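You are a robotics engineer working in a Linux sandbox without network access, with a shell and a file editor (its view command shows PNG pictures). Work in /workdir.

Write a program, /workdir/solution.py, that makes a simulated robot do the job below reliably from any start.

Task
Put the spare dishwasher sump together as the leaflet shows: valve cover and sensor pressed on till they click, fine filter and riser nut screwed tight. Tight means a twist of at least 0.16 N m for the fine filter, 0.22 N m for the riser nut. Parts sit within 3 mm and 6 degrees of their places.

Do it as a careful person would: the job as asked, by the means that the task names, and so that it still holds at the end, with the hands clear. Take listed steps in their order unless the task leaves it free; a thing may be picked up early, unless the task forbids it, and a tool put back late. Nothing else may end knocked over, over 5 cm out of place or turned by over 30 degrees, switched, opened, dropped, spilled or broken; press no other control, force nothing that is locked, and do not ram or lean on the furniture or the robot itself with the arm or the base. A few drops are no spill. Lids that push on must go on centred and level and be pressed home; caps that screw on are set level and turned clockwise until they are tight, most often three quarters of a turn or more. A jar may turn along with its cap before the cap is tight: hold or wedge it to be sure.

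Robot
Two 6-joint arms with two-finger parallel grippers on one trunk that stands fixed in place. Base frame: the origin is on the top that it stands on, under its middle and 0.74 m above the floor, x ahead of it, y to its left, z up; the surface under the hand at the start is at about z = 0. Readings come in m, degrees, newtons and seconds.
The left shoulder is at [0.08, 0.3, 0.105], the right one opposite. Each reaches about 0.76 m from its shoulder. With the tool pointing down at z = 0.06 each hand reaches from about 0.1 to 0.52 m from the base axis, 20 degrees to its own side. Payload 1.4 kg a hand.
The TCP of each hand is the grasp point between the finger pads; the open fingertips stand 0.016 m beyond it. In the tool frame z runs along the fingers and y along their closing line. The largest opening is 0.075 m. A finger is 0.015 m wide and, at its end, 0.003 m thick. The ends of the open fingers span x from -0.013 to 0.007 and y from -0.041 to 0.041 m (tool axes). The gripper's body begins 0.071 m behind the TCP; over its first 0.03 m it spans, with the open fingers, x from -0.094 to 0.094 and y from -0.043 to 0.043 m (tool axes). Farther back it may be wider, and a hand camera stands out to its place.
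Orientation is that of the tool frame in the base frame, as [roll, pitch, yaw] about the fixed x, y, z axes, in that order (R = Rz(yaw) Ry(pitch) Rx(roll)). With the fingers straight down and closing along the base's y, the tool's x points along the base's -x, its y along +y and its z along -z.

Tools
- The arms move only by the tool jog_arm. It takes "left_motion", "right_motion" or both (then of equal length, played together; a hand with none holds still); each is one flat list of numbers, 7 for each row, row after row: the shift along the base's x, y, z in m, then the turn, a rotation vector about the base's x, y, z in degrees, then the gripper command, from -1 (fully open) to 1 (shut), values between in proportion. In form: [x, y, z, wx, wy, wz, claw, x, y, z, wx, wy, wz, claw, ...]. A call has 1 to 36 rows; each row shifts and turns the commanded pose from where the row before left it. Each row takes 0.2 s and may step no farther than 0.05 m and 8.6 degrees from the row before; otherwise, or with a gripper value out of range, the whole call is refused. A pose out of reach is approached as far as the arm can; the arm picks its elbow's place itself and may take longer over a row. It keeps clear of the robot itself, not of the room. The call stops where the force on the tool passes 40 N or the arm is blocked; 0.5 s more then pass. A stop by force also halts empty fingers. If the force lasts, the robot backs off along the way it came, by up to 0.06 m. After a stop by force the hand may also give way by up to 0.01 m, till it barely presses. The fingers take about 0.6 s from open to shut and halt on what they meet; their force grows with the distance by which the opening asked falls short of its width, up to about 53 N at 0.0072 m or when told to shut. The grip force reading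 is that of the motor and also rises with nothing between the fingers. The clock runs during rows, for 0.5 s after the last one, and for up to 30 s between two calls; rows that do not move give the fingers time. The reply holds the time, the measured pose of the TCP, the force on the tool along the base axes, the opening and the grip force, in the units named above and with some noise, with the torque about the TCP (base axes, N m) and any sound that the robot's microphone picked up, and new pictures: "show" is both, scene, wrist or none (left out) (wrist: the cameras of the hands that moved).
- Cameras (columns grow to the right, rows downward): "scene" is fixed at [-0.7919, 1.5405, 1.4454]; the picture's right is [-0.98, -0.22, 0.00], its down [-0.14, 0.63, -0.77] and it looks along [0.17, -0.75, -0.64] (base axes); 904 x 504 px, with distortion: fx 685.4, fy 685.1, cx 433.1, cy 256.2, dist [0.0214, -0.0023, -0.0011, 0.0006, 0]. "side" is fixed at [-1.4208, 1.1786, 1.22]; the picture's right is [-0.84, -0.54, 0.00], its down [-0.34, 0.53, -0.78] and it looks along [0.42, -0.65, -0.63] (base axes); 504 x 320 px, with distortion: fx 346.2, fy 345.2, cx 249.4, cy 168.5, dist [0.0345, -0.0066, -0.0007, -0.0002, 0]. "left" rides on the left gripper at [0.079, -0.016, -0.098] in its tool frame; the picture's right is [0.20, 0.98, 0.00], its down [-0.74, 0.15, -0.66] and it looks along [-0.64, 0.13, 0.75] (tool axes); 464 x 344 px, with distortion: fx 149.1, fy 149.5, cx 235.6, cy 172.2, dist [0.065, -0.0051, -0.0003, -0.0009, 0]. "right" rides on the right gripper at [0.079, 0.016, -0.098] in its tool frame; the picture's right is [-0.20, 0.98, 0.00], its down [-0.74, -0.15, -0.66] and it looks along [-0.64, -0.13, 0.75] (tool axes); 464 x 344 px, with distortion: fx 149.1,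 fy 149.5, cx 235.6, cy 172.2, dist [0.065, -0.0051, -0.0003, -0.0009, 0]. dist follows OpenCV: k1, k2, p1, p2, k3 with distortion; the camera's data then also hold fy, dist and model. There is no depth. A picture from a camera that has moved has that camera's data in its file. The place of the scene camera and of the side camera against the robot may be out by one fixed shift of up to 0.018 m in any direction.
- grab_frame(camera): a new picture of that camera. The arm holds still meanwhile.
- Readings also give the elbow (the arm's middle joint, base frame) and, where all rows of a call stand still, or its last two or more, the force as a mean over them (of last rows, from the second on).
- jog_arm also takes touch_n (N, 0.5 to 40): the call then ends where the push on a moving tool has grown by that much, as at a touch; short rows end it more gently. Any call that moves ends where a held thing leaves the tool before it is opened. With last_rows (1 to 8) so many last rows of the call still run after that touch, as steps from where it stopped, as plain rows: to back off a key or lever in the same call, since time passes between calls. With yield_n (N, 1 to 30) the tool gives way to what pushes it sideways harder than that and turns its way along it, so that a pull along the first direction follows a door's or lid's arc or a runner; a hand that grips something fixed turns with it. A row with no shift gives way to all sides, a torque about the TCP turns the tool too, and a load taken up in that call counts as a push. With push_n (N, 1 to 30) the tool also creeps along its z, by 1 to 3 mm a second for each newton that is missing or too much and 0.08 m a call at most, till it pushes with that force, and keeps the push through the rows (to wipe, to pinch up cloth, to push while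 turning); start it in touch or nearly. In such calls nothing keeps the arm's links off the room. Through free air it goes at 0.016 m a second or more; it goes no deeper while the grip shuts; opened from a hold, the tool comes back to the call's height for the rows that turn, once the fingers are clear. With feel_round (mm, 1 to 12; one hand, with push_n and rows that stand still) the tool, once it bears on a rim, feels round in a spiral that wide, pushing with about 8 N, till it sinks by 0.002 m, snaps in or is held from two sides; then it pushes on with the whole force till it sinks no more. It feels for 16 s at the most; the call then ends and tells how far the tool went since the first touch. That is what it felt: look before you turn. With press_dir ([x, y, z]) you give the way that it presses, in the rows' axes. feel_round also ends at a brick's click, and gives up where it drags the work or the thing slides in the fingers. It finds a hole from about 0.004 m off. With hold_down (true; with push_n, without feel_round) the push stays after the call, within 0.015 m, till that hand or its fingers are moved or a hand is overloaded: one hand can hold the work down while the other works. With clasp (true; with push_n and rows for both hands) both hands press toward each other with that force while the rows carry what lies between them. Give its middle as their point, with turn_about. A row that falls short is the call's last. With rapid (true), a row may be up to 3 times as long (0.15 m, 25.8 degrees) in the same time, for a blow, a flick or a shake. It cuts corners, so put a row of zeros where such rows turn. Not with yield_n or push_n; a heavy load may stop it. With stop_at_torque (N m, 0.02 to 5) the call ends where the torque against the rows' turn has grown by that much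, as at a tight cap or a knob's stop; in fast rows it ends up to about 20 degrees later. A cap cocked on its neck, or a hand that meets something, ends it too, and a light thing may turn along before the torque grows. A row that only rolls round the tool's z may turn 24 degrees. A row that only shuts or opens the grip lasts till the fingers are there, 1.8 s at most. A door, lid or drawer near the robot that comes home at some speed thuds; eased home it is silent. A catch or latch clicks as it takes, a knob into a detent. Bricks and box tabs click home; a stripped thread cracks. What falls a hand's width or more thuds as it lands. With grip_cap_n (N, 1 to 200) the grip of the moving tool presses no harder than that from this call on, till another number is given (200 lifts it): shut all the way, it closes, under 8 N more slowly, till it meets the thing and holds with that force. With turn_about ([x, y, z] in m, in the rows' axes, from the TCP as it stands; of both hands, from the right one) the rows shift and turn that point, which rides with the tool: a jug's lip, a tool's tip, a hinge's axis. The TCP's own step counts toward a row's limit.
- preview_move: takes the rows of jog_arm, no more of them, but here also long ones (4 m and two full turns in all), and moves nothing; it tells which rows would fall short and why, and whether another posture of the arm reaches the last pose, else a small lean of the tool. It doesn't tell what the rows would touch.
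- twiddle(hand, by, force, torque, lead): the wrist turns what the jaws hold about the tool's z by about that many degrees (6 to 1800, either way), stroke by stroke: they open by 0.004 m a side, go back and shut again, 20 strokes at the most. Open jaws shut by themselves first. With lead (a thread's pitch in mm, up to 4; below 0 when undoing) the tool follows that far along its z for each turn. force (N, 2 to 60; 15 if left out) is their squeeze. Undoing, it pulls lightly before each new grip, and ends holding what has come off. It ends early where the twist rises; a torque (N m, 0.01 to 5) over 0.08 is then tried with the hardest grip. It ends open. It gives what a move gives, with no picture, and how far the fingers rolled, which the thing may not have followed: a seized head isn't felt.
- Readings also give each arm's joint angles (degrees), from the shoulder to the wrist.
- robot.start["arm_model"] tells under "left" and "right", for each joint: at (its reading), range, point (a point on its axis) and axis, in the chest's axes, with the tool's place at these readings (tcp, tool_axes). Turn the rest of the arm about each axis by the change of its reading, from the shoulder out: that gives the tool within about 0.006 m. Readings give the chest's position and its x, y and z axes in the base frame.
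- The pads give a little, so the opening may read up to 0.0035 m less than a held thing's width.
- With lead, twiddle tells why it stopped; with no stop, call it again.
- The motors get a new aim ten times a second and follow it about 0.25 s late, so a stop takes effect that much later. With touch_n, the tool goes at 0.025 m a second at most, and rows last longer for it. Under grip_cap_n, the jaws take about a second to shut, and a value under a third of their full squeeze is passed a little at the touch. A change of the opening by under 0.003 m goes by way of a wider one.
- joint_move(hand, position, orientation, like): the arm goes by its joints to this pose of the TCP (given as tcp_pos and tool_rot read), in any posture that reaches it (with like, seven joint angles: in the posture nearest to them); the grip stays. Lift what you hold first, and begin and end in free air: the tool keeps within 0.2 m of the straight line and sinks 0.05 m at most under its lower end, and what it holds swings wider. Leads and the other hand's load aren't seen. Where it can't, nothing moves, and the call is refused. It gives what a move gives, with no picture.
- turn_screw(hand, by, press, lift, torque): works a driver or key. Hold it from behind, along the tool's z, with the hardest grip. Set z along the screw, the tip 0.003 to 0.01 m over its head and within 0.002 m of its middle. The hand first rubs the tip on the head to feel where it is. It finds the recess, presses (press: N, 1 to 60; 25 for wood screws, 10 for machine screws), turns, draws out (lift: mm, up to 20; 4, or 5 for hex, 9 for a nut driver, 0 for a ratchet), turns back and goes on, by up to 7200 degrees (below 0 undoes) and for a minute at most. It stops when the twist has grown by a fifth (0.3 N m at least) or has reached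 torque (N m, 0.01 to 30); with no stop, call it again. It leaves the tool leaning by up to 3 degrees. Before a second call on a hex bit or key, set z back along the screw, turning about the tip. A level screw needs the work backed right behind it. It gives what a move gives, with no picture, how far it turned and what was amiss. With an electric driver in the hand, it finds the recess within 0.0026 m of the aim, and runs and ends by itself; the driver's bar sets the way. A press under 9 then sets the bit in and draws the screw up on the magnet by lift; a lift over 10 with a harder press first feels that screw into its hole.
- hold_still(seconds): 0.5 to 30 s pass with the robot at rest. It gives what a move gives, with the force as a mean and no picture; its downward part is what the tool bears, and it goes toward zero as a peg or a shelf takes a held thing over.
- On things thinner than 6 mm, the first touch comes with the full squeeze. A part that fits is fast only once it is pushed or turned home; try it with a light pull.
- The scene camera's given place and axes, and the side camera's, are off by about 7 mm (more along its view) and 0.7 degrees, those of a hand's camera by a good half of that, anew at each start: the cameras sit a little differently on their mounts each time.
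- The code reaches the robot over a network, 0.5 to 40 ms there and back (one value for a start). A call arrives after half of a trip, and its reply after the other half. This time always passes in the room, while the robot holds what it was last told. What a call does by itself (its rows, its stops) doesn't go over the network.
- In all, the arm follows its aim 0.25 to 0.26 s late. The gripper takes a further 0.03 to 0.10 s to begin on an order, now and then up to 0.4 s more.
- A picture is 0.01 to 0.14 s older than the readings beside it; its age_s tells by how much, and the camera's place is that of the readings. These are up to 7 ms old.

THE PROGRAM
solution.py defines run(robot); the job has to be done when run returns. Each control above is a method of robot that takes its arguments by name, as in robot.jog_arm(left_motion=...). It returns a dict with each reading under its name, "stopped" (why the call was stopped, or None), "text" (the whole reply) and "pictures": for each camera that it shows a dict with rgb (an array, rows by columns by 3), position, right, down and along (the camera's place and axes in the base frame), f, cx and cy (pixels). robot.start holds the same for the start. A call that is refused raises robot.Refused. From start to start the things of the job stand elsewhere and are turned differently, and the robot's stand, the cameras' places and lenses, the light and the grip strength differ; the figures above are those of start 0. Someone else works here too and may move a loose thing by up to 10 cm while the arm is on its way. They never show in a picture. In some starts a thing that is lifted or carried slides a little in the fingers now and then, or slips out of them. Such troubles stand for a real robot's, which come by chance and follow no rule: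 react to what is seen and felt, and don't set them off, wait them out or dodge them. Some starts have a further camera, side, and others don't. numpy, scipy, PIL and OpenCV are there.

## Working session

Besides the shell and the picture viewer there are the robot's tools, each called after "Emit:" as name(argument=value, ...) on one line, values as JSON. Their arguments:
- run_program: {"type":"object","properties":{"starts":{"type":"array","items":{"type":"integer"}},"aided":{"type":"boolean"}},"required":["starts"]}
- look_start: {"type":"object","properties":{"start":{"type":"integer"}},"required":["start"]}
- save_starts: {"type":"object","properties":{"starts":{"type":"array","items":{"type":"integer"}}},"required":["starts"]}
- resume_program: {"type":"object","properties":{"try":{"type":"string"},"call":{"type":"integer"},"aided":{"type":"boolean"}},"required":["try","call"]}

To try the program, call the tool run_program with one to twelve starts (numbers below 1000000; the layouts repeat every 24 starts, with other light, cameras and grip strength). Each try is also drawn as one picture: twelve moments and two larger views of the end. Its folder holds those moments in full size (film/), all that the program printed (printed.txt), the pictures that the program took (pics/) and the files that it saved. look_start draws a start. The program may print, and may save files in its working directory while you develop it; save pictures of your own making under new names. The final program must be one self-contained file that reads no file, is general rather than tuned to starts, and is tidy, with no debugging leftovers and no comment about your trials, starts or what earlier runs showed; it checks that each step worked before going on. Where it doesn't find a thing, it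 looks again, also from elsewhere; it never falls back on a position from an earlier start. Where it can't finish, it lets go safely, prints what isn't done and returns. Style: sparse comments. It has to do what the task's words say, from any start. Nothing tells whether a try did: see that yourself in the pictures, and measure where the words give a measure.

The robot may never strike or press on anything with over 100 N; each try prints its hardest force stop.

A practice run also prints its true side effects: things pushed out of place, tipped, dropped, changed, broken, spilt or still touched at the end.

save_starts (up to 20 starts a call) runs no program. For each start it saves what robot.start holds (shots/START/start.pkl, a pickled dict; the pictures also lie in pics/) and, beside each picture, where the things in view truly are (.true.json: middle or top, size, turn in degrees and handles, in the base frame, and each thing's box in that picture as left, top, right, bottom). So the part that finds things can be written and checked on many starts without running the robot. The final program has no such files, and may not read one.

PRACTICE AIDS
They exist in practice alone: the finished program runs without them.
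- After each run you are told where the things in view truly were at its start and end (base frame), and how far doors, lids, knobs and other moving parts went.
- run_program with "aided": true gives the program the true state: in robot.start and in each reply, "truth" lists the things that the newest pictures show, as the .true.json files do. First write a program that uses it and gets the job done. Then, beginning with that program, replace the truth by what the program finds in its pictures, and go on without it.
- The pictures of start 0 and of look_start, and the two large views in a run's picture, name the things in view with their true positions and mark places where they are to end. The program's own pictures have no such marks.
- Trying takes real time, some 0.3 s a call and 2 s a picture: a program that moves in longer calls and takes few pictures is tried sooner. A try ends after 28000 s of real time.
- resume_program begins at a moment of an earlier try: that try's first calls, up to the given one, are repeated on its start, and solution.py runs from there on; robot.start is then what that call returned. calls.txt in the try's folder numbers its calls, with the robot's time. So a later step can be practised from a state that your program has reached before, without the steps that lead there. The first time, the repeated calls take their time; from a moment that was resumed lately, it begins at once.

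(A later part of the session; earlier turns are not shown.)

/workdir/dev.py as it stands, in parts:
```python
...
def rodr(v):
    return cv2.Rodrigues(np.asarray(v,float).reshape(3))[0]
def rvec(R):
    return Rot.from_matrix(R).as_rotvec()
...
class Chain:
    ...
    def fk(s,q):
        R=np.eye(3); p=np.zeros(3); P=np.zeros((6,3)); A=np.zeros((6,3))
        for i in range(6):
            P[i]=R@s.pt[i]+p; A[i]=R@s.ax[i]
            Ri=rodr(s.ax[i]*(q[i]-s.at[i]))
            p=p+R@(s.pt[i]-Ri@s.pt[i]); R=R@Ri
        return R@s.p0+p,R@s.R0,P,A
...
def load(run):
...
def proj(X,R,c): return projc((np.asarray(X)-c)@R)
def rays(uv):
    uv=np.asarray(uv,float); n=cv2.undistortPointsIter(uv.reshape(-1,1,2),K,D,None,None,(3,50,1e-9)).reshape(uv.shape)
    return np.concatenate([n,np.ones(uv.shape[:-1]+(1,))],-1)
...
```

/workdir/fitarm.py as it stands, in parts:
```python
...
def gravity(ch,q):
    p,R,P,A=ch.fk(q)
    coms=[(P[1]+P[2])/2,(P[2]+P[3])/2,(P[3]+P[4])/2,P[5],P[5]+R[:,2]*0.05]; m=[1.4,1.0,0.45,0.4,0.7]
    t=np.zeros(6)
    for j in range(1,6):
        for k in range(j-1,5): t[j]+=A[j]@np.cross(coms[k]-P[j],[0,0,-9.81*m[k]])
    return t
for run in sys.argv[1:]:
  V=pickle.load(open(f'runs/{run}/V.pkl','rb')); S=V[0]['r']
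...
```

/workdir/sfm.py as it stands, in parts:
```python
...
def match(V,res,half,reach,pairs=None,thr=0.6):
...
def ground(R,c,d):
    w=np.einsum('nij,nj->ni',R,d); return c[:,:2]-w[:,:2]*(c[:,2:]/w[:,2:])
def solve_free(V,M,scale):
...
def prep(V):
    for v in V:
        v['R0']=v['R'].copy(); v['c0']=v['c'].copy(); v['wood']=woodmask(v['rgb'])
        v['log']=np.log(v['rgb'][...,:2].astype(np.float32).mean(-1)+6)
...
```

View /workdir/v/a.png

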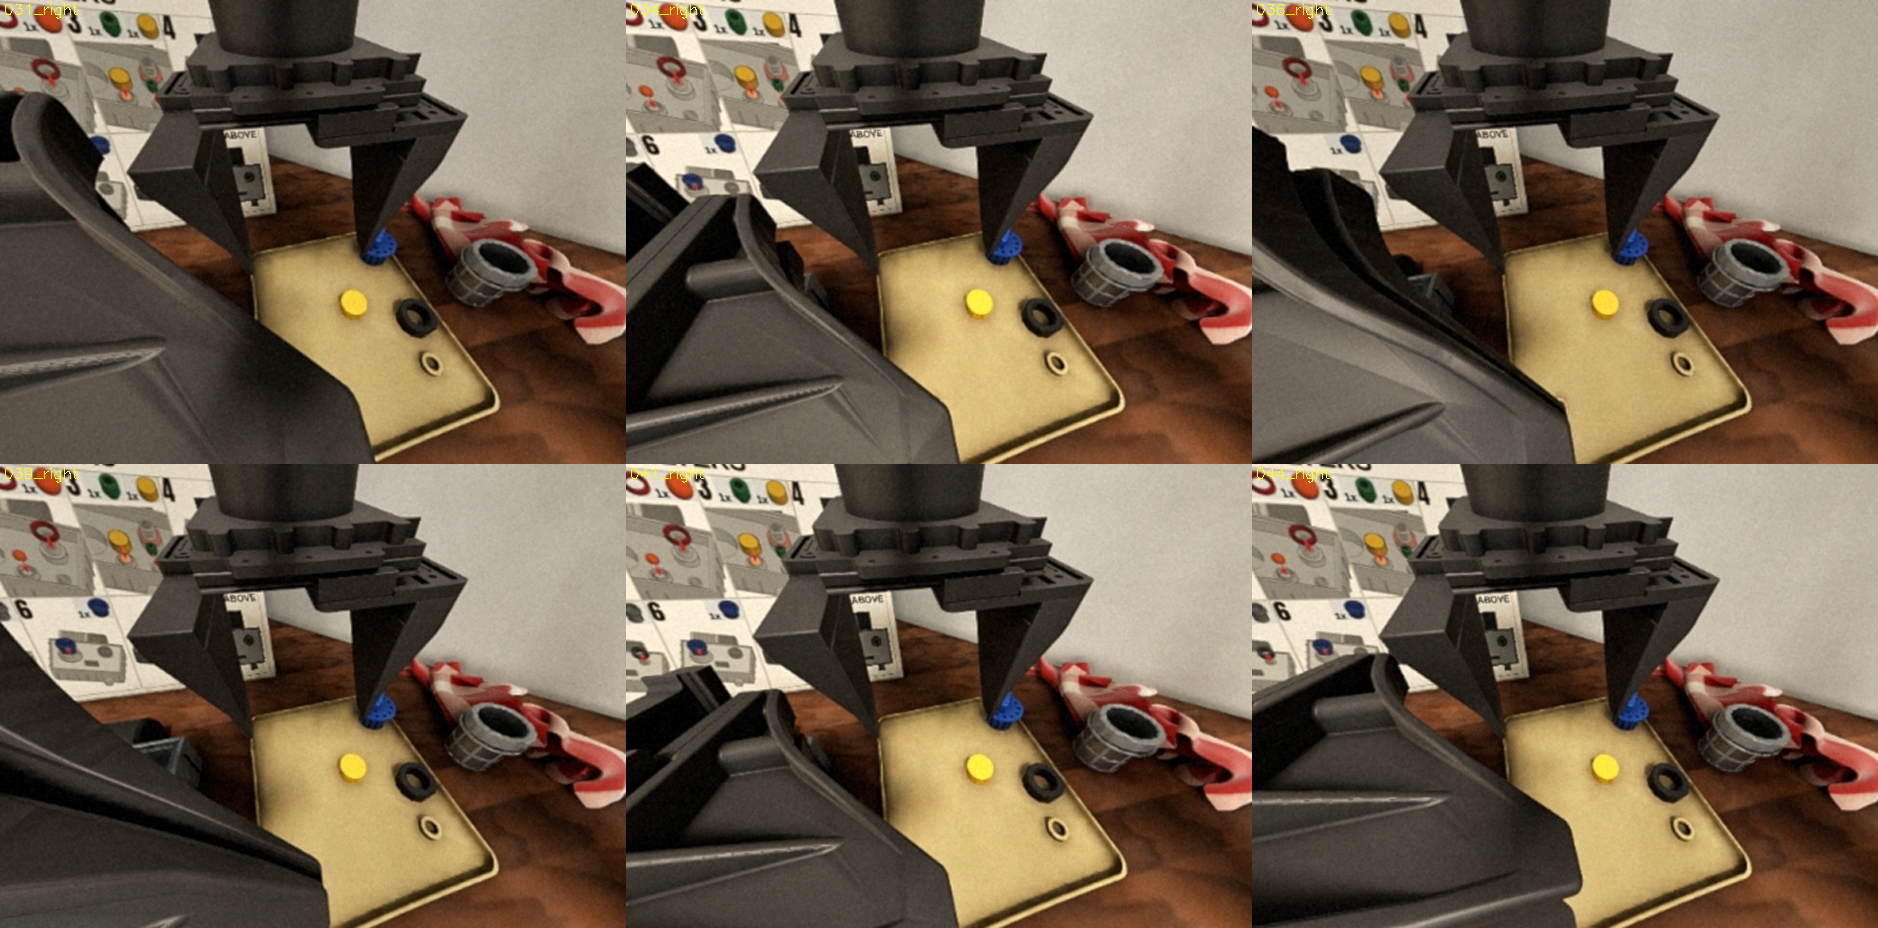

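```bash
cd /workdir; cat > src/00_base.py <<'E'
"""Assembles the spare dishwasher sump with two arms and their hand cameras."""
import cv2
import numpy as np
from numpy.linalg import inv, norm
from scipy.spatial.transform import Rotation

UP = np.array([0.0, 0.0, 1.0])
DOWN = np.diag([-1.0, 1.0, -1.0])
rad, deg = np.radians, np.degrees


class Trouble(Exception):
    pass


def rot(v):
    return cv2.Rodrigues(np.array(v, float))[0]


def rotvec(R):
    return Rotation.from_matrix(R[..., :3, :3]).as_rotvec()


def frame(p=(0, 0, 0), R=None):
    T = np.eye(4)
    T[:3, 3] = p
    if R is not None:
        T[:3, :3] = R
    return T


def twist(x):
    return frame(x[:3], rot(x[3:]))


def flat(p, yaw=0.0):
    return frame(p, rot(UP * yaw))


def nudged(T, x):
    """T shifted by x[:3] and turned about its own origin by x[3:], both in the outer axes."""
    return frame(T[:3, 3] + x[:3], rot(x[3:]) @ T[:3, :3])


def offset(A, B):
    return np.r_[B[:3, 3] - A[:3, 3], rotvec(B[:3, :3] @ A[:3, :3].T)]


def carry(T, P):
    return np.asarray(P) @ T[:3, :3].T + T[:3, 3]


def hand_pose(p, yaw=0.0, pitch=0.0, roll=0.0):
    """Fingers down, the camera looking along yaw; pitch swings the fingers the way it looks."""
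    return frame(p, rot(UP * yaw) @ rot([0, -pitch, 0]) @ rot([roll, 0, 0]) @ DOWN)


def heading(T):
    return np.arctan2(T[1, 0], T[0, 0])


def hand_yaw(T):
    return np.arctan2(-T[0, 1], T[1, 1])


def wrap(a, period=2 * np.pi):
    return (a + period / 2) % period - period / 2


def unit(v):
    return v / np.maximum(norm(v, axis=-1, keepdims=True), 1e-12)


def cross(a, b):
    return a[..., [1, 2, 0]] * b[..., [2, 0, 1]] - a[..., [2, 0, 1]] * b[..., [1, 2, 0]]


def blur(image, sigma):
    return cv2.GaussianBlur(image, (0, 0), sigma)


def sample(image, uv, how=cv2.INTER_LINEAR, border=cv2.BORDER_REPLICATE):
    uv = np.asarray(uv, np.float32)
    out = cv2.remap(image, uv.reshape(-1, uv.shape[-2], 2), None, how, borderMode=border)
    return out.reshape(uv.shape[:-1] + image.shape[2:])
E
cat > /tmp/t.py <<'E'
from dev import *
import sys
from sfm import *
for run in sys.argv[1:]:
    L,V=load(run); V=[v for v in V if v['i']<=14]; prep(V)
    for res,half,reach,sc in ((0.002,0.024,0.034,1.0),(0.0015,0.018,0.008,0.4),(0.0012,0.016,0.004,0.3)):
        M=match(V,res,half,reach); solve_free(V,M,sc)
    print([v['n'] for v in V])
    pickle.dump((V,M),open(f'runs/{run}/VM.pkl','wb'))
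E
cp /tmp/t.py run_sfm.py; python3 run_sfm.py 006_start{0,1,2,3,5,7}
cat > fitarm2.py <<'E'
from dev import *
import sys
from fitarm import gravity
E
sed -i 's/^for run in sys.argv\[1:\]:/for run in (sys.argv[1:] if __name__=="__main__" else []):/' fitarm.py
cat >> fitarm2.py <<'E'
import sfm
from scipy import sparse
def T4(R,p):
    T=np.eye(4); T[:3,:3]=R; T[:3,3]=p; return T
def tw(x): return T4(rodr(x[3:]),x[:3])
def fit(V,M,free_f=False,sag=True,sv=(0.0004,0.0012),verbose=True):
    I,Jx,A,B,W,sc=M; n=len(V); S=V[0]['r']; ch={h:Chain(S,h) for h in ('left','right')}
    for v in V:
        p,R,_,_=ch[v['h']].fk(v['q']); v['F']=np.linalg.inv(T4(R,p))@T4(v['T'],v['p']); v['g']=gravity(ch[v['h']],v['q'])
        v['M']=np.linalg.inv(T4(v['T'],v['p']))@T4(v['R0'],v['c0'])
    NP=21
    pri=np.r_[[0.06]*6,[0.004]*3,[0.012]*3,[0.005]*3,[0.006]*3,[0.005 if sag else 1e-7]*3]
    def cam(v,th):
        q=v['q']+th[:6]; q[1:4]+=th[18:21]*v['g'][1:4]
        p,R,_,_=ch[v['h']].fk(q); O=T4(np.eye(3),[0.06,0.3 if v['h']=='left' else -0.3,0])
        Mm=T4(rodr(th[15:18])@v['M'][:3,:3],v['M'][:3,3]+th[12:15])
        return O@tw(th[6:12])@np.linalg.inv(O)@T4(R,p)@v['F']@Mm
    x=np.zeros(2*NP+1+6*n); pw=1/np.r_[pri,pri,0.02 if free_f else 1e-8,np.tile([sv[0]]*3+[sv[1]]*3,n)]
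    for it in range(14):
        C=[];G=np.zeros((6*n+1,len(x))); G[-1,2*NP]=1
        for k,v in enumerate(V):
            o=0 if v['h']=='left' else NP; th=x[o:o+NP]; T=cam(v,th)
            for j in range(NP):
                t=th.copy(); t[j]+=1e-6; T1=cam(v,t); G[6*k:6*k+6,o+j]=np.r_[T1[:3,3]-T[:3,3],rvec(T1[:3,:3]@T[:3,:3].T)]/1e-6
            d=x[2*NP+1+6*k:][:6]; G[6*k:6*k+6,2*NP+1+6*k:2*NP+7+6*k]=np.eye(6)
            C.append(T4(rodr(d[3:])@T[:3,:3],T[:3,3]+d[:3]))
        C=np.array(C); R=C[:,:3,:3]; c=C[:,:3,3]
        def resid(R,c,f):
            s=np.array([1,1,1+f]); gi=sfm.ground(R[I],c[I],A*s); gj=sfm.ground(R[Jx],c[Jx],B*s)
            return np.einsum('nij,nj->ni',W,gi-gj)*(0.22/((c[I,2]+c[Jx,2])/2))[:,None]*((c0[I]+c0[Jx])/2/0.22)[:,None]
        c0=np.array([v['c0'][2] for v in V])
        e=resid(R,c,x[2*NP]); s=0.3*max(1,60*0.5**it); w=1/np.sqrt(1+(e*e).sum(1)/s**2)/0.5/(s/0.3)
        rows=[];cols=[];vals=[]
        for k in range(6):
            d=np.zeros(6); d[k]=1e-6; R1=rodr(d[3:])@R; c1=c+d[:3]; sc_=np.array([1,1,1+x[2*NP]])
            for idx,dd,sg in ((I,A,1),(Jx,B,-1)):
                de=sg*np.einsum('nij,nj->ni',W,sfm.ground(R1[idx],c1[idx],dd*sc_)-sfm.ground(R[idx],c[idx],dd*sc_))/1e-6
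                if k==2: de=de-e/(c[I,2]+c[Jx,2])[:,None]
                rows.append(np.arange(2*len(I)));cols.append(np.repeat(idx*6+k,2));vals.append((de*w[:,None]).ravel())
        de=(resid(R,c,x[2*NP]+1e-6)-e)/1e-6
        rows.append(np.arange(2*len(I)));cols.append(np.full(2*len(I),6*n));vals.append((de*w[:,None]).ravel())
        Jm=sparse.csr_matrix((np.concatenate(vals),(np.concatenate(rows),np.concatenate(cols))),shape=(2*len(I),6*n+1))
        H=G.T@(Jm.T@Jm).toarray()@G+np.diag(pw**2); g=G.T@(Jm.T@(e*w[:,None]).ravel())+pw**2*x
        x=x-np.linalg.solve(H,g)
    sd=np.sqrt(np.diag(np.linalg.inv(H)))
    for k,v in enumerate(V): v['R']=R[k]; v['c']=c[k]
    if verbose:
      for o,h in ((0,'L'),(NP,'R')):
        t=x[o:o+NP]; print(h,'dq',np.degrees(t[:6]).round(1),'base',(1000*t[6:9]).round(1),np.degrees(t[9:12]).round(2),'mount',(1000*t[12:15]).round(1),np.degrees(t[15:18]).round(2),'sag',np.degrees(t[18:]).round(2))
      d=x[2*NP+1:].reshape(n,6); print('   f',x[2*NP].round(4),'res',(1000*d[:,:3].std(0)).round(2),np.degrees(d[:,3:].std(0)).round(3),'e',np.median(np.linalg.norm(e,axis=1)).round(3))
    return x,sd
if __name__=='__main__':
    for run in sys.argv[1:]:
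        V,M=pickle.load(open(f'runs/{run}/VM.pkl','rb')); print(run); x,sd=fit(V,M,True)
    print('sd',np.degrees(sd[:6]).round(2),1000*sd[6:9].round(4),np.degrees(sd[9:12]).round(2),1000*sd[12:15].round(4),np.degrees(sd[15:21]).round(2),sd[42])
E
python3 fitarm2.py 006_start{0,1,2,3,5,7}
```

```text
matches 3559 med mm 0.3885769301813337 med e 0.19740551623912345 inl 0.9974711997752178 h -0.0003886162406884025
matches 7735 med mm 0.35603358357747417 med e 0.21810155913856336 inl 0.9687136393018746 h 0.00017510596653314375
matches 8106 med mm 0.3733203188432538 med e 0.23181224400300685 inl 0.9457192203306193 h 0.0001562733794999549
[394, 278, 962, 718, 732, 669, 643, 594, 552, 505, 505, 551, 306, 173, 602, 513, 460, 454, 552, 461, 682, 808, 571, 435, 349, 283, 416, 279, 383, 502]
matches 2736 med mm 0.35481832639298794 med e 0.21046310534377524 inl 0.9948830409356725 h -0.0009953656233810107
matches 6791 med mm 0.3871437826232867 med e 0.236227464339433 inl 0.9620085407156531 h -0.0003431439182049948
matches 7284 med mm 0.3852402204691082 med e 0.23500597476253693 inl 0.9130971993410214 h -0.0002017402887173142
[552, 534, 513, 779, 303, 670, 230, 619, 391, 701, 263, 601, 398, 334, 226, 547, 419, 408, 135, 530, 206, 699, 373, 670, 325, 455, 229, 487, 185, 520]
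matches 2773 med mm 0.4075575373029394 med e 0.2253526285275124 inl 0.9902632527948071 h 0.0019505851598889947
matches 7751 med mm 0.35486621655806283 med e 0.23373399049060967 inl 0.9614243323442137 h 0.0021730033640992314
matches 8226 med mm 0.36774153519392594 med e 0.24807131909436642 inl 0.9237782640408461 h 0.0022357649676731177
[384, 362, 725, 878, 656, 620, 634, 509, 457, 456, 392, 640, 265, 315, 554, 479, 394, 449, 441, 454, 714, 776, 598, 500, 260, 335, 482, 338, 409, 722]
matches 3386 med mm 0.28479312196770784 med e 0.1910824330667666 inl 0.9961606615475487 h -0.0007817994022106895
matches 6954 med mm 0.26383738929904393 med e 0.2042262452250006 inl 0.9603106125970664 h -0.0005342994462825833
matches 7527 med mm 0.28410354810182276 med e 0.21623050404251185 inl 0.9309153713298791 h -0.0006458004500230143
[177, 395, 540, 846, 394, 595, 493, 617, 428, 589, 281, 588, 61, 434, 309, 479, 246, 562, 535, 588, 632, 687, 574, 503, 246, 368, 348, 369, 366, 764]
matches 3433 med mm 0.37199837575976136 med e 0.19820056512434517 inl 0.9860180600058258 h 0.0021992605229098645
matches 8274 med mm 0.39198476776936275 med e 0.2376975389142154 inl 0.9567319313512207 h 0.0023516163548400176
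matches 8427 med mm 0.4072243689749033 med e 0.2465994470246042 inl 0.9104070250385665 h 0.002097565666409776
[336, 292, 796, 713, 602, 636, 489, 523, 478, 505, 461, 547, 332, 387, 454, 457, 430, 554, 426, 559, 823, 796, 638, 452, 388, 413, 358, 408, 443, 648]
matches 3545 med mm 0.37648528569950784 med e 0.1971951154303716 inl 0.9968970380818054 h -0.0038290625262276013
matches 7361 med mm 0.31500149370640523 med e 0.21558824264774748 inl 0.9660372232033692 h -0.003716725195048723
matches 7750 med mm 0.3316090911085214 med e 0.2280181587983564 inl 0.9369032258064516 h -0.003484259624159235
[278, 232, 798, 586, 663, 658, 648, 535, 554, 436, 565, 546, 229, 225, 422, 514, 401, 384, 495, 443, 856, 740, 712, 467, 256, 291, 339, 295, 380, 574]
006_start0
L dq [-0.9  0.2 -0.6 -0.7 -2.2  1.5] base [-0.3 -1.  -2.6] [ 0.16 -1.1   0.03] mount [ 7.1  4.7 -1.3] [ 0.29  0.11 -0.07] sag [0.05 0.18 0.42]
R dq [ 0.6  0.3 -0.6 -1.4  2.3  2.5] base [ 0.3  1.  -1.6] [ 0.17 -1.3   0.02] mount [-1.1  0.1 -4.8] [-0.03 -0.62  0.02] sag [0.06 0.2  0.38]
   f 0.002 res [0.22 0.3  0.24] [0.077 0.039 0.141] e 0.236
006_start1
L dq [ 0.   0.  -1.2 -1.  -0.4 -0.3] base [-1.2  0.8 -4.3] [ 0.08 -0.72 -0.  ] mount [-5.3 -1.5  2.5] [-0.05 -0.18  0.03] sag [0.05 0.21 0.2 ]
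R dq [-0.9  0.2 -0.7 -0.2 -2.6  0. ] base [ 1.2 -0.8 -3.3] [-0.07 -1.18 -0.04] mount [ 4.4  2.6 -5.9] [ 0.07 -0.03 -0.02] sag [0.04 0.2  0.21]
   f 0.0027 res [0.32 0.25 0.28] [0.059 0.056 0.129] e 0.237
006_start2
L dq [-2.6 -0.1  0.3  5.4 -0.7  2.2] base [ 4.9  0.7 -5.9] [-0.02 -0.62  0.1 ] mount [ 1.7  0.5 -0.9] [-0.16 -0.26 -0.02] sag [0.04 0.09 0.46]
R dq [ 2.6  0.1 -0.9 -3.1  0.8  0.2] base [-4.9 -0.7 -1.5] [ 0.1  -0.93  0.1 ] mount [  2.2   2.5 -11.8] [ 0.04  0.08 -0.02] sag [0.05 0.22 0.34]
   f 0.0025 res [0.3  0.27 0.24] [0.065 0.064 0.124] e 0.247
006_start3
L dq [-0.5  0.2 -0.7 -0.1 -0.   4.2] base [ 1.3  1.4 -2.8] [ 0.1  -0.86  0.02] mount [-3.9  6.7 -1. ] [ 0.05 -0.23 -0.1 ] sag [0.03 0.12 0.51]
R dq [ 0.3  0.1 -0.7 -2.1 -0.2  1.4] base [-1.3 -1.4 -2.1] [ 0.09 -0.84  0.01] mount [ 4.5  2.7 -4.4] [ 0.1  -0.08 -0.01] sag [0.04 0.14 0.44]
   f 0.0023 res [0.29 0.31 0.24] [0.074 0.045 0.13 ] e 0.217
006_start5
L dq [-2.5 -0.4  0.   7.1  1.7 -1.6] base [ 2.  -4.7 -7.7] [ 0.7  -0.04  0.1 ] mount [ 2.1 -1.1  2.1] [-0.1  -0.25  0.03] sag [0.01 0.05 0.5 ]
R dq [ 2.5 -0.1 -0.8 -0.4  0.7 -0.3] base [-2.   4.7 -2.7] [ 0.1  -0.85  0.1 ] mount [ 4.3 -0.5 -3.9] [ 0.32 -0.52  0.  ] sag [0.05 0.21 0.37]
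   f 0.0025 res [0.38 0.36 0.28] [0.077 0.074 0.138] e 0.248
006_start7
L dq [-1.   0.2 -0.4  0.5  1.9 -1.5] base [ 0.2 -1.8 -4.1] [-0.13 -1.01  0.04] mount [-0.7  1.3 -2.4] [-0.01 -0.37  0.  ] sag [0.05 0.12 0.39]
R dq [ 1.5 -0.3 -0.3 -3.4  0.5 -1.8] base [-0.2  1.8 -0.5] [-0.1  -0.65  0.06] mount [-0.8  2.1  4.9] [ 0.1  -0.25 -0.05] sag [0.04 0.16 0.38]
   f 0.0022 res [0.25 0.3  0.24] [0.065 0.038 0.119] e 0.234
sd [0.81 0.12 0.71 0.3  0.04 0.34] [3.7 2.9 1.2] [0.04 0.04 0.67] [0.3 0.7 0.8] [0.03 0.03 0.34 0.01 0.14 0.12] 0.0004979545037469492
```

```bash
cd /workdir; cat >> dev.py <<'E'
def zoomgrid(rgb,crop,sc,step=10,gamma=0.7,rot=True):
    x0,y0,x1,y1=crop
    im=(255*(rgb[y0:y1,x0:x1,::-1]/255.)**gamma).astype(np.uint8)
    im=cv2.resize(im,None,fx=sc,fy=sc,interpolation=cv2.INTER_CUBIC)
    if rot: im=np.ascontiguousarray(im[::-1,::-1])
    f=lambda u,v: np.array([((x1-u-0.5) if rot else (u-x0+0.5))*sc-0.5,((y1-v-0.5) if rot else (v-y0+0.5))*sc-0.5])
    if step:
      for u in range(-(-x0//step)*step,x1,step):
        for v in range(-(-y0//step)*step,y1,step):
            cv2.circle(im,tuple(f(u,v).round().astype(int)),1,(0,0,255),-1)
        if u%(2*step)==0: cv2.putText(im,str(u),(int(f(u,0)[0])-12,12),0,0.4,(0,0,255),1)
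      for v in range(-(-y0//step)*step,y1,step):
        if v%(2*step)==0: cv2.putText(im,str(v),(0,int(f(0,v)[1])+4),0,0.4,(0,0,255),1)
    return im,f
E
python3 - <<'E'
from dev import *
L,V=load('006_start3')
W=[v for v in V if v['h']=='left' and v['i']>=15]
print([v['w'] for v in W])
cv2.imwrite('v/a.png',np.vstack([zoomgrid(W[k]['rgb'],(50,130,380,330),4)[0] for k in (0,1)]))
E
```

```text
[0.0749, 0.0379, 0.0079]
```

View /workdir/v/a.png

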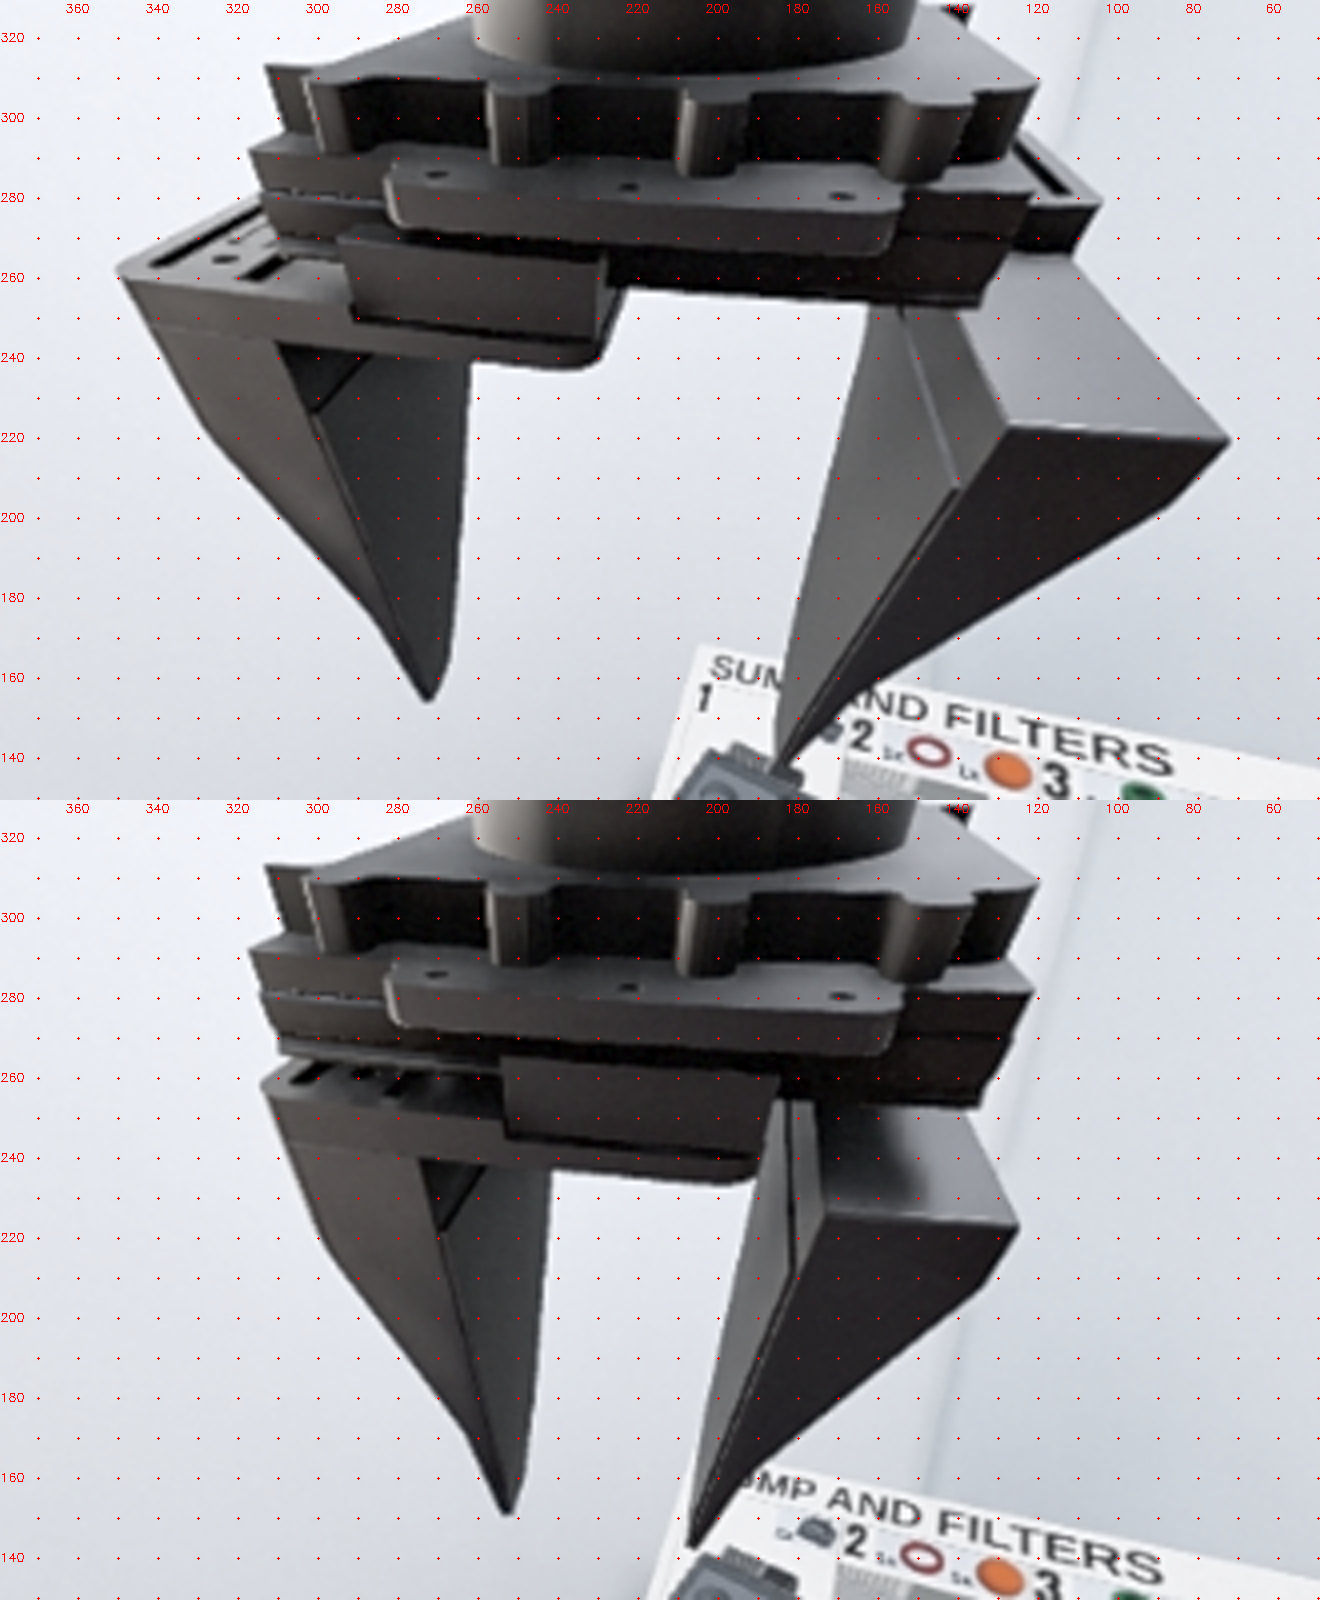

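```bash
cd /workdir; cat > grip0.py <<'E'
from dev import *
from fitarm2 import fit,T4
import os
D_={}
for s in (0,1,2,3,5,7):
    V,M=pickle.load(open(f'runs/006_start{s}/VM.pkl','rb')); x,sd=fit(V,M,False,verbose=False)
    L,A=load(f'006_start{s}')
    for h,o in (('left',0),('right',21)):
        Mm=np.mean([v['M'] for v in V if v['h']==h],0); th=x[o:o+21]
        R=rodr(th[15:18])@Rot.from_matrix(Mm[:3,:3]).as_matrix(); p=Mm[:3,3]+th[12:15]
        ims=[(np.mean([v['rgb'] for v in V if v['h']==h],0),0.0749)]+[(v['rgb'].astype(float),v['w']) for v in A if v['h']==h and 15<=v['i']<=17]
        D_[s,h]=dict(R=R,p=p,ims=ims,R0=Rot.from_matrix(Mm[:3,:3]).as_matrix(),p0=Mm[:3,3])
pickle.dump(D_,open('grip.pkl','wb'))
d=D_[3,'left']; print(d['p'])
P={'A0':(1,(117,268),(261,284)),'A1':(1,(208,428),(325,447)),'A2':(1,(372,618),(465,628)),'A3':(1,(423,700),(502,713)),'A4':(1,(434,700),(512,713)),'A5':(1,(448,660),(524,675)),'Ap':(1,(312,412),(438,432)),
'B0':(-1,(1230,441),(1019,427)),'B1':(-1,(1165,510),(980,488)),'B2':(-1,(860,695),(752,670)),'B3':(-1,(783,772),(695,749)),'B4':(-1,(777,725),(692,710)),'Bp':(-1,(958,487),(790,468)),'Bq':(-1,(1008,425),(825,412))}
from scipy.optimize import least_squares
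uv=lambda q: np.array([379.5-(q[0]+.5)/4,329.5-(q[1]+.5)/4])
for k,(sg,a,b) in P.items():
    r=least_squares(lambda X: np.r_[proj(X+[0,sg*0.0749/2,0],d['R'],d['p'])-uv(a),proj(X+[0,sg*0.0379/2,0],d['R'],d['p'])-uv(b)],[0,0,-0.02])
    print(k,(r.x*1000).round(1),r.fun.round(1))
for k,sg,q in (('A6',1,(462,520)),('A7',1,(470,365)),('A5',1,(448,660)),('A4',1,(434,700)),('B4',-1,(777,725)),('B5',-1,(868,305)),('B45',-1,(820,520))):
    w=d['R']@rays(uv(q)); X=d['p']+w*(sg*0.0749/2-d['p'][1])/w[1]; print(k,'on pad',(1000*X).round(1))
E
python3 grip0.py
```

```text
[ 0.0738 -0.0094 -0.0983]
A0 [  3.8  24.5 -69.9] [-0.   0.2  0.  -0.2]
A1 [  4.1  23.7 -49. ] [ 0.  -0.3 -0.   0.3]
A2 [  5.3   7.2 -13. ] [-0.1  0.6  0.1 -0.6]
A3 [ 5.   2.5 14.3] [-0.   0.1  0.  -0.1]
A4 [ 3.6  0.7 15.8] [-0.   0.1  0.  -0.1]
A5 [-5.2 -0.  12.3] [ 0.  -0.3 -0.   0.3]
Ap [  4.3   5.3 -54.1] [ 0.1 -0.4 -0.1  0.4]
B0 [  5.2 -24.8 -62.6] [ 0.  -0.1 -0.   0.1]
B1 [  4.4 -25.4 -54. ] [-0.1  0.6  0.1 -0.6]
B2 [  3.1  -8.4 -11.3] [-0.1  0.9  0.1 -0.9]
B3 [ 4.5 -2.5 16.5] [-0.1  0.8  0.1 -0.8]
B4 [-5.5 -1.1 15.4] [-0.  0.  0. -0.]
Bp [  7.   -3.2 -56. ] [-0.   0.3  0.  -0.3]
Bq [  5.4  -5.2 -62.7] [ 0.  -0.2 -0.   0.2]
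A6 on pad [-26.3  37.4 -12.7]
A7 on pad [-43.6  37.4 -39.6]
A5 on pad [-5.4 37.4 12.2]
A4 on pad [ 4.7 37.4 14.2]
B4 on pad [ -2.6 -37.4  11.3]
B5 on pad [-52.5 -37.4 -53. ]
B45 on pad [-28.8 -37.4 -22.8]
```

```bash
cd /workdir; cat >> dev.py <<'E'
def samp(im,uv):
    uv=np.asarray(uv,np.float32); sh=uv.shape[:-1]
    o=cv2.remap(im,uv.reshape(-1,sh[-1],2),None,cv2.INTER_CUBIC,borderMode=cv2.BORDER_REPLICATE); return o.reshape(sh+im.shape[2:])
def edges(gray,uv,n,reach,pol=1,along=1.5):
    s=np.arange(-reach-1,reach+1.01,0.5); t=np.stack([-n[:,1],n[:,0]],1)
    pr=np.mean([samp(gray,uv[:,None]+s[None,:,None]*n[:,None]+a*t[:,None]) for a in (-along,0,along)],0)
    g=(pr[:,2:]-pr[:,:-2]); pol=np.broadcast_to(pol,len(g))[:,None]; g=np.where(pol==0,np.abs(g),g*pol); s=s[1:-1]
    k=np.clip(g.argmax(1),1,len(s)-2); i=np.arange(len(g)); a,b,c=g[i,k-1],g[i,k],g[i,k+1]
    ok=(b>=a)&(b>=c)&(b>0)
    return s[k]+0.25*(a-c)/np.minimum(a-2*b+c,-1e-6)*ok,b*ok
E
cat > grip1.py <<'E'
from dev import *
from scipy.optimize import least_squares
D_=pickle.load(open('grip.pkl','rb')); keys=list(D_)
p0=dict(xf=4.5,t1=24.5,z1=-51,t2=7.6,z2=-12,t3=2.5,x4=-4,x5=-26,x6=-44,x7=-52,t0=24.5,zA=-70,zB=-62.6,zr=-72,xr=-24,zc=-61,xc=4.5,zA2=-70,zB2=-62.6,yc=0)
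names=list(p0); a0=np.array([p0[k] for k in names],float)
def model(a,w):
    p=dict(zip(names,a)); h=w*500; S=[]
    for sg in (1,-1):
        O0=(p['xf'],sg*(h+p['t0']),p['zA'] if sg>0 else p['zB']); O1=(p['xf'],sg*(h+p['t1']),p['z1']); O2=(p['xf'],sg*(h+p['t2']),p['z2']); O3=(p['xf'],sg*(h+p['t3']),15)
        hh=h+p['yc']; I0=(p['x4'],sg*hh,13); I1=(p['x5'],sg*hh,-13); I2=(p['x6'],sg*hh,-38)
        for A,B,n in ((O0,O1,4),(O1,O2,10),(O2,O3,8),(I0,I1,10),(I1,I2,8)): S.append((A,B,n,-sg) )
        if w>0.07: S.append(((-20,O0[1],p['zA2'] if sg>0 else p['zB2']),O0,6,-sg))
    if w>0.07:
        S.append(((p['xr'],0,p['zr']),(p['xr'],-30,p['zr']),6,-1))
        S.append(((p['xc'],h-20,p['zc']),(p['xc'],h-32,p['zc']),3,-1))
    P=[];T=[]
    for A,B,n,sg in S:
        A=np.array(A,float);B=np.array(B,float); t=np.linspace(0.15,0.85,n)[:,None]; P.append(A+(B-A)*t); T.append(np.tile(sg*(B-A)/np.linalg.norm(B-A),(n,1)))
    return np.vstack(P)/1000,np.vstack(T)
def view(k,a,m,w):
    d=D_[k]; P,T=model(a,w)
    if k[1]=='right': P=P*[1,-1,1]; T=-T*[1,-1,1]
    R=rodr(m[3:])@d['R']; c=d['p']+m[:3]
    uv=proj(P,R,c); t=proj(P+T*1e-4,R,c)-uv; t/=np.linalg.norm(t,axis=1)[:,None]
    return uv,np.stack([-t[:,1],t[:,0]],1)
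x=np.r_[a0,np.zeros(6*len(keys))]; NA=len(a0)
uv,n=view(keys[0],a0,np.zeros(6),0.075); g=D_[keys[0]]['ims'][0][0].mean(-1).astype(np.float32)
sgn=np.sign((samp(g,(uv+4*n)[None])-samp(g,(uv-4*n)[None])).mean()); print('sgn',sgn, np.sign(samp(g,(uv+4*n)[None])-samp(g,(uv-4*n)[None]))*sgn)
for reach in (7,4,2,1.5,1.5):
    obs=[]
    for j,k in enumerate(keys):
        for ii,(im,w) in enumerate(D_[k]['ims'][:3]):
            if k==(1,'right') and ii: continue
            uv,n=view(k,x[:NA],x[NA+6*j:][:6],w); o,s=edges(im.mean(-1).astype(np.float32),uv,n,reach,sgn)
            obs.append((j,k,w,uv+o[:,None]*n,n,np.clip(s/25,0,1)))
    def res(x):
        r=[(x[:NA]-a0)/3,x[NA:]/np.tile([0.0004,0.002,0.001,0.0008,0.0008,0.006],len(keys))]
        for j,k,w,q,n,wt in obs:
            uv,_=view(k,x[:NA],x[NA+6*j:][:6],w); r.append(((uv-q)*n).sum(1)*wt/0.4)
        return np.concatenate(r)
    r=least_squares(res,x,loss='cauchy',x_scale=np.r_[np.ones(NA),np.full(6*len(keys),1e-3)],max_nfev=8); x=r.x; print(reach,np.median(np.abs(r.fun[NA+72:]))*0.4)
print({k:round(float(v),2) for k,v in zip(names,x[:NA])})
for j,k in enumerate(keys):
    m=x[NA+6*j:][:6]; d=D_[k]; print(k,(m[:3]*1000).round(2),np.degrees(m[3:]).round(2),'total',(1000*(d['p']+m[:3]-d['p0'])).round(1),np.degrees(rvec(rodr(m[3:])@d['R']@d['R0'].T)).round(2))
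ims=[]
for j in (6,3):
    k=keys[j]; im,f=zoomgrid(D_[k]['ims'][0][0],(50,120,420,300),4,0); uv,n=view(k,x[:NA],x[NA+6*j:][:6],0.0749)
    for q in uv: cv2.circle(im,tuple((f(*q)*16).astype(int)),24,(0,0,255),-1,cv2.LINE_AA,4)
    ims.append(im)
cv2.imwrite('v/a.png',np.vstack(ims))
E
python3 grip1.py
```

```text
sgn -1.0 [[ 1.  1.  1.  1.  1.  1.  1.  1.  1.  1.  1.  1.  1.  1.  1.  1.  1.  1.  1.  1.  1.  1.  1.  1.  1.  1.  1.  1.  1.  1.  1.  1.  1.  1.  1.  1.  1.  1.  1.  1.  1.
   1.  1.  1.  1.  1.  1.  1.  1.  1.  1.  1.  1.  1.  1.  1.  1.  1.  1.  1.  1.  1.  1.  1.  1.  1.  1.  1.  1.  1.  1.  1.  1.  1.  1.  1.  1.  1.  1.  1.  1.  1.
   1.  1.  1.  1.  1.  1.  1.  1.  1.  1. -1. -1. -1. -1. -1. -1. -1. -1. -1.]]
7 0.22825451879693112
4 0.1742453347229325
2 0.13514359278055751
1.5 0.11798150475001874
1.5 0.10850037418007293
{'xf': 5.67, 't1': 25.13, 'z1': -55.58, 't2': 7.5, 'z2': -13.58, 't3': 2.33, 'x4': -10.42, 'x5': -29.17, 'x6': -45.22, 'x7': -52.0, 't0': 25.22, 'zA': -70.49, 'zB': -63.4, 'zr': -72.93, 'xr': -23.25, 'zc': -61.49, 'xc': 5.08, 'zA2': -70.5, 'zB2': -63.4, 'yc': 0.88}
(0, 'left') [ 0.04 -1.61 -0.02] [-0.    0.   -0.46] total [ 6.7  3.1 -1.1] [ 0.29  0.14 -0.53]
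(0, 'right') [-0.08  0.73 -0.32] [-0.07  0.01  0.28] total [-1.6  0.7 -4.9] [-0.11 -0.58  0.3 ]
(1, 'left') [-0.88 -1.17  0.93] [ 0.02 -0.   -0.24] total [-6.6 -2.5  3.6] [-0.01 -0.15 -0.21]
(1, 'right') [ 0.49  0.85 -0.2 ] [-0.    0.01  0.44] total [ 4.4  3.3 -5.8] [0.06 0.01 0.42]
(2, 'left') [-0.   -0.29  0.39] [ 0.02  0.01 -0.17] total [ 1.2  0.3 -0.2] [-0.13 -0.22 -0.2 ]
(2, 'right') [ 0.04 -0.53  0.01] [-0.18  0.01  0.09] total [  1.8   1.9 -11.5] [-0.14  0.13  0.07]
(3, 'left') [ 0.26 -0.21 -0.7 ] [-0.    0.01 -0.02] total [-4.1  6.6 -1.4] [ 0.05 -0.18 -0.12]
(3, 'right') [-0.53 -0.06 -0.01] [-0.03 -0.01  0.01] total [ 3.5  2.6 -4.2] [ 0.07 -0.05 -0.01]
(5, 'left') [-0.49 -0.   -0.89] [-0.03 -0.01  0.16] total [ 1.1 -0.9  1.6] [-0.13 -0.21  0.2 ]
(5, 'right') [ 0.55  0.35 -0.48] [-0.19  0.01  0.18] total [ 4.4 -0.3 -4.2] [ 0.13 -0.47  0.18]
(7, 'left') [-0.96 -0.7   1.26] [ 0.   -0.01 -0.27] total [-2.1  0.7 -0.9] [-0.   -0.34 -0.27]
(7, 'right') [ 0.15 -0.84  0.56] [ 0.   -0.   -0.05] total [-1.1  1.2  5.7] [ 0.1  -0.22 -0.11]
```

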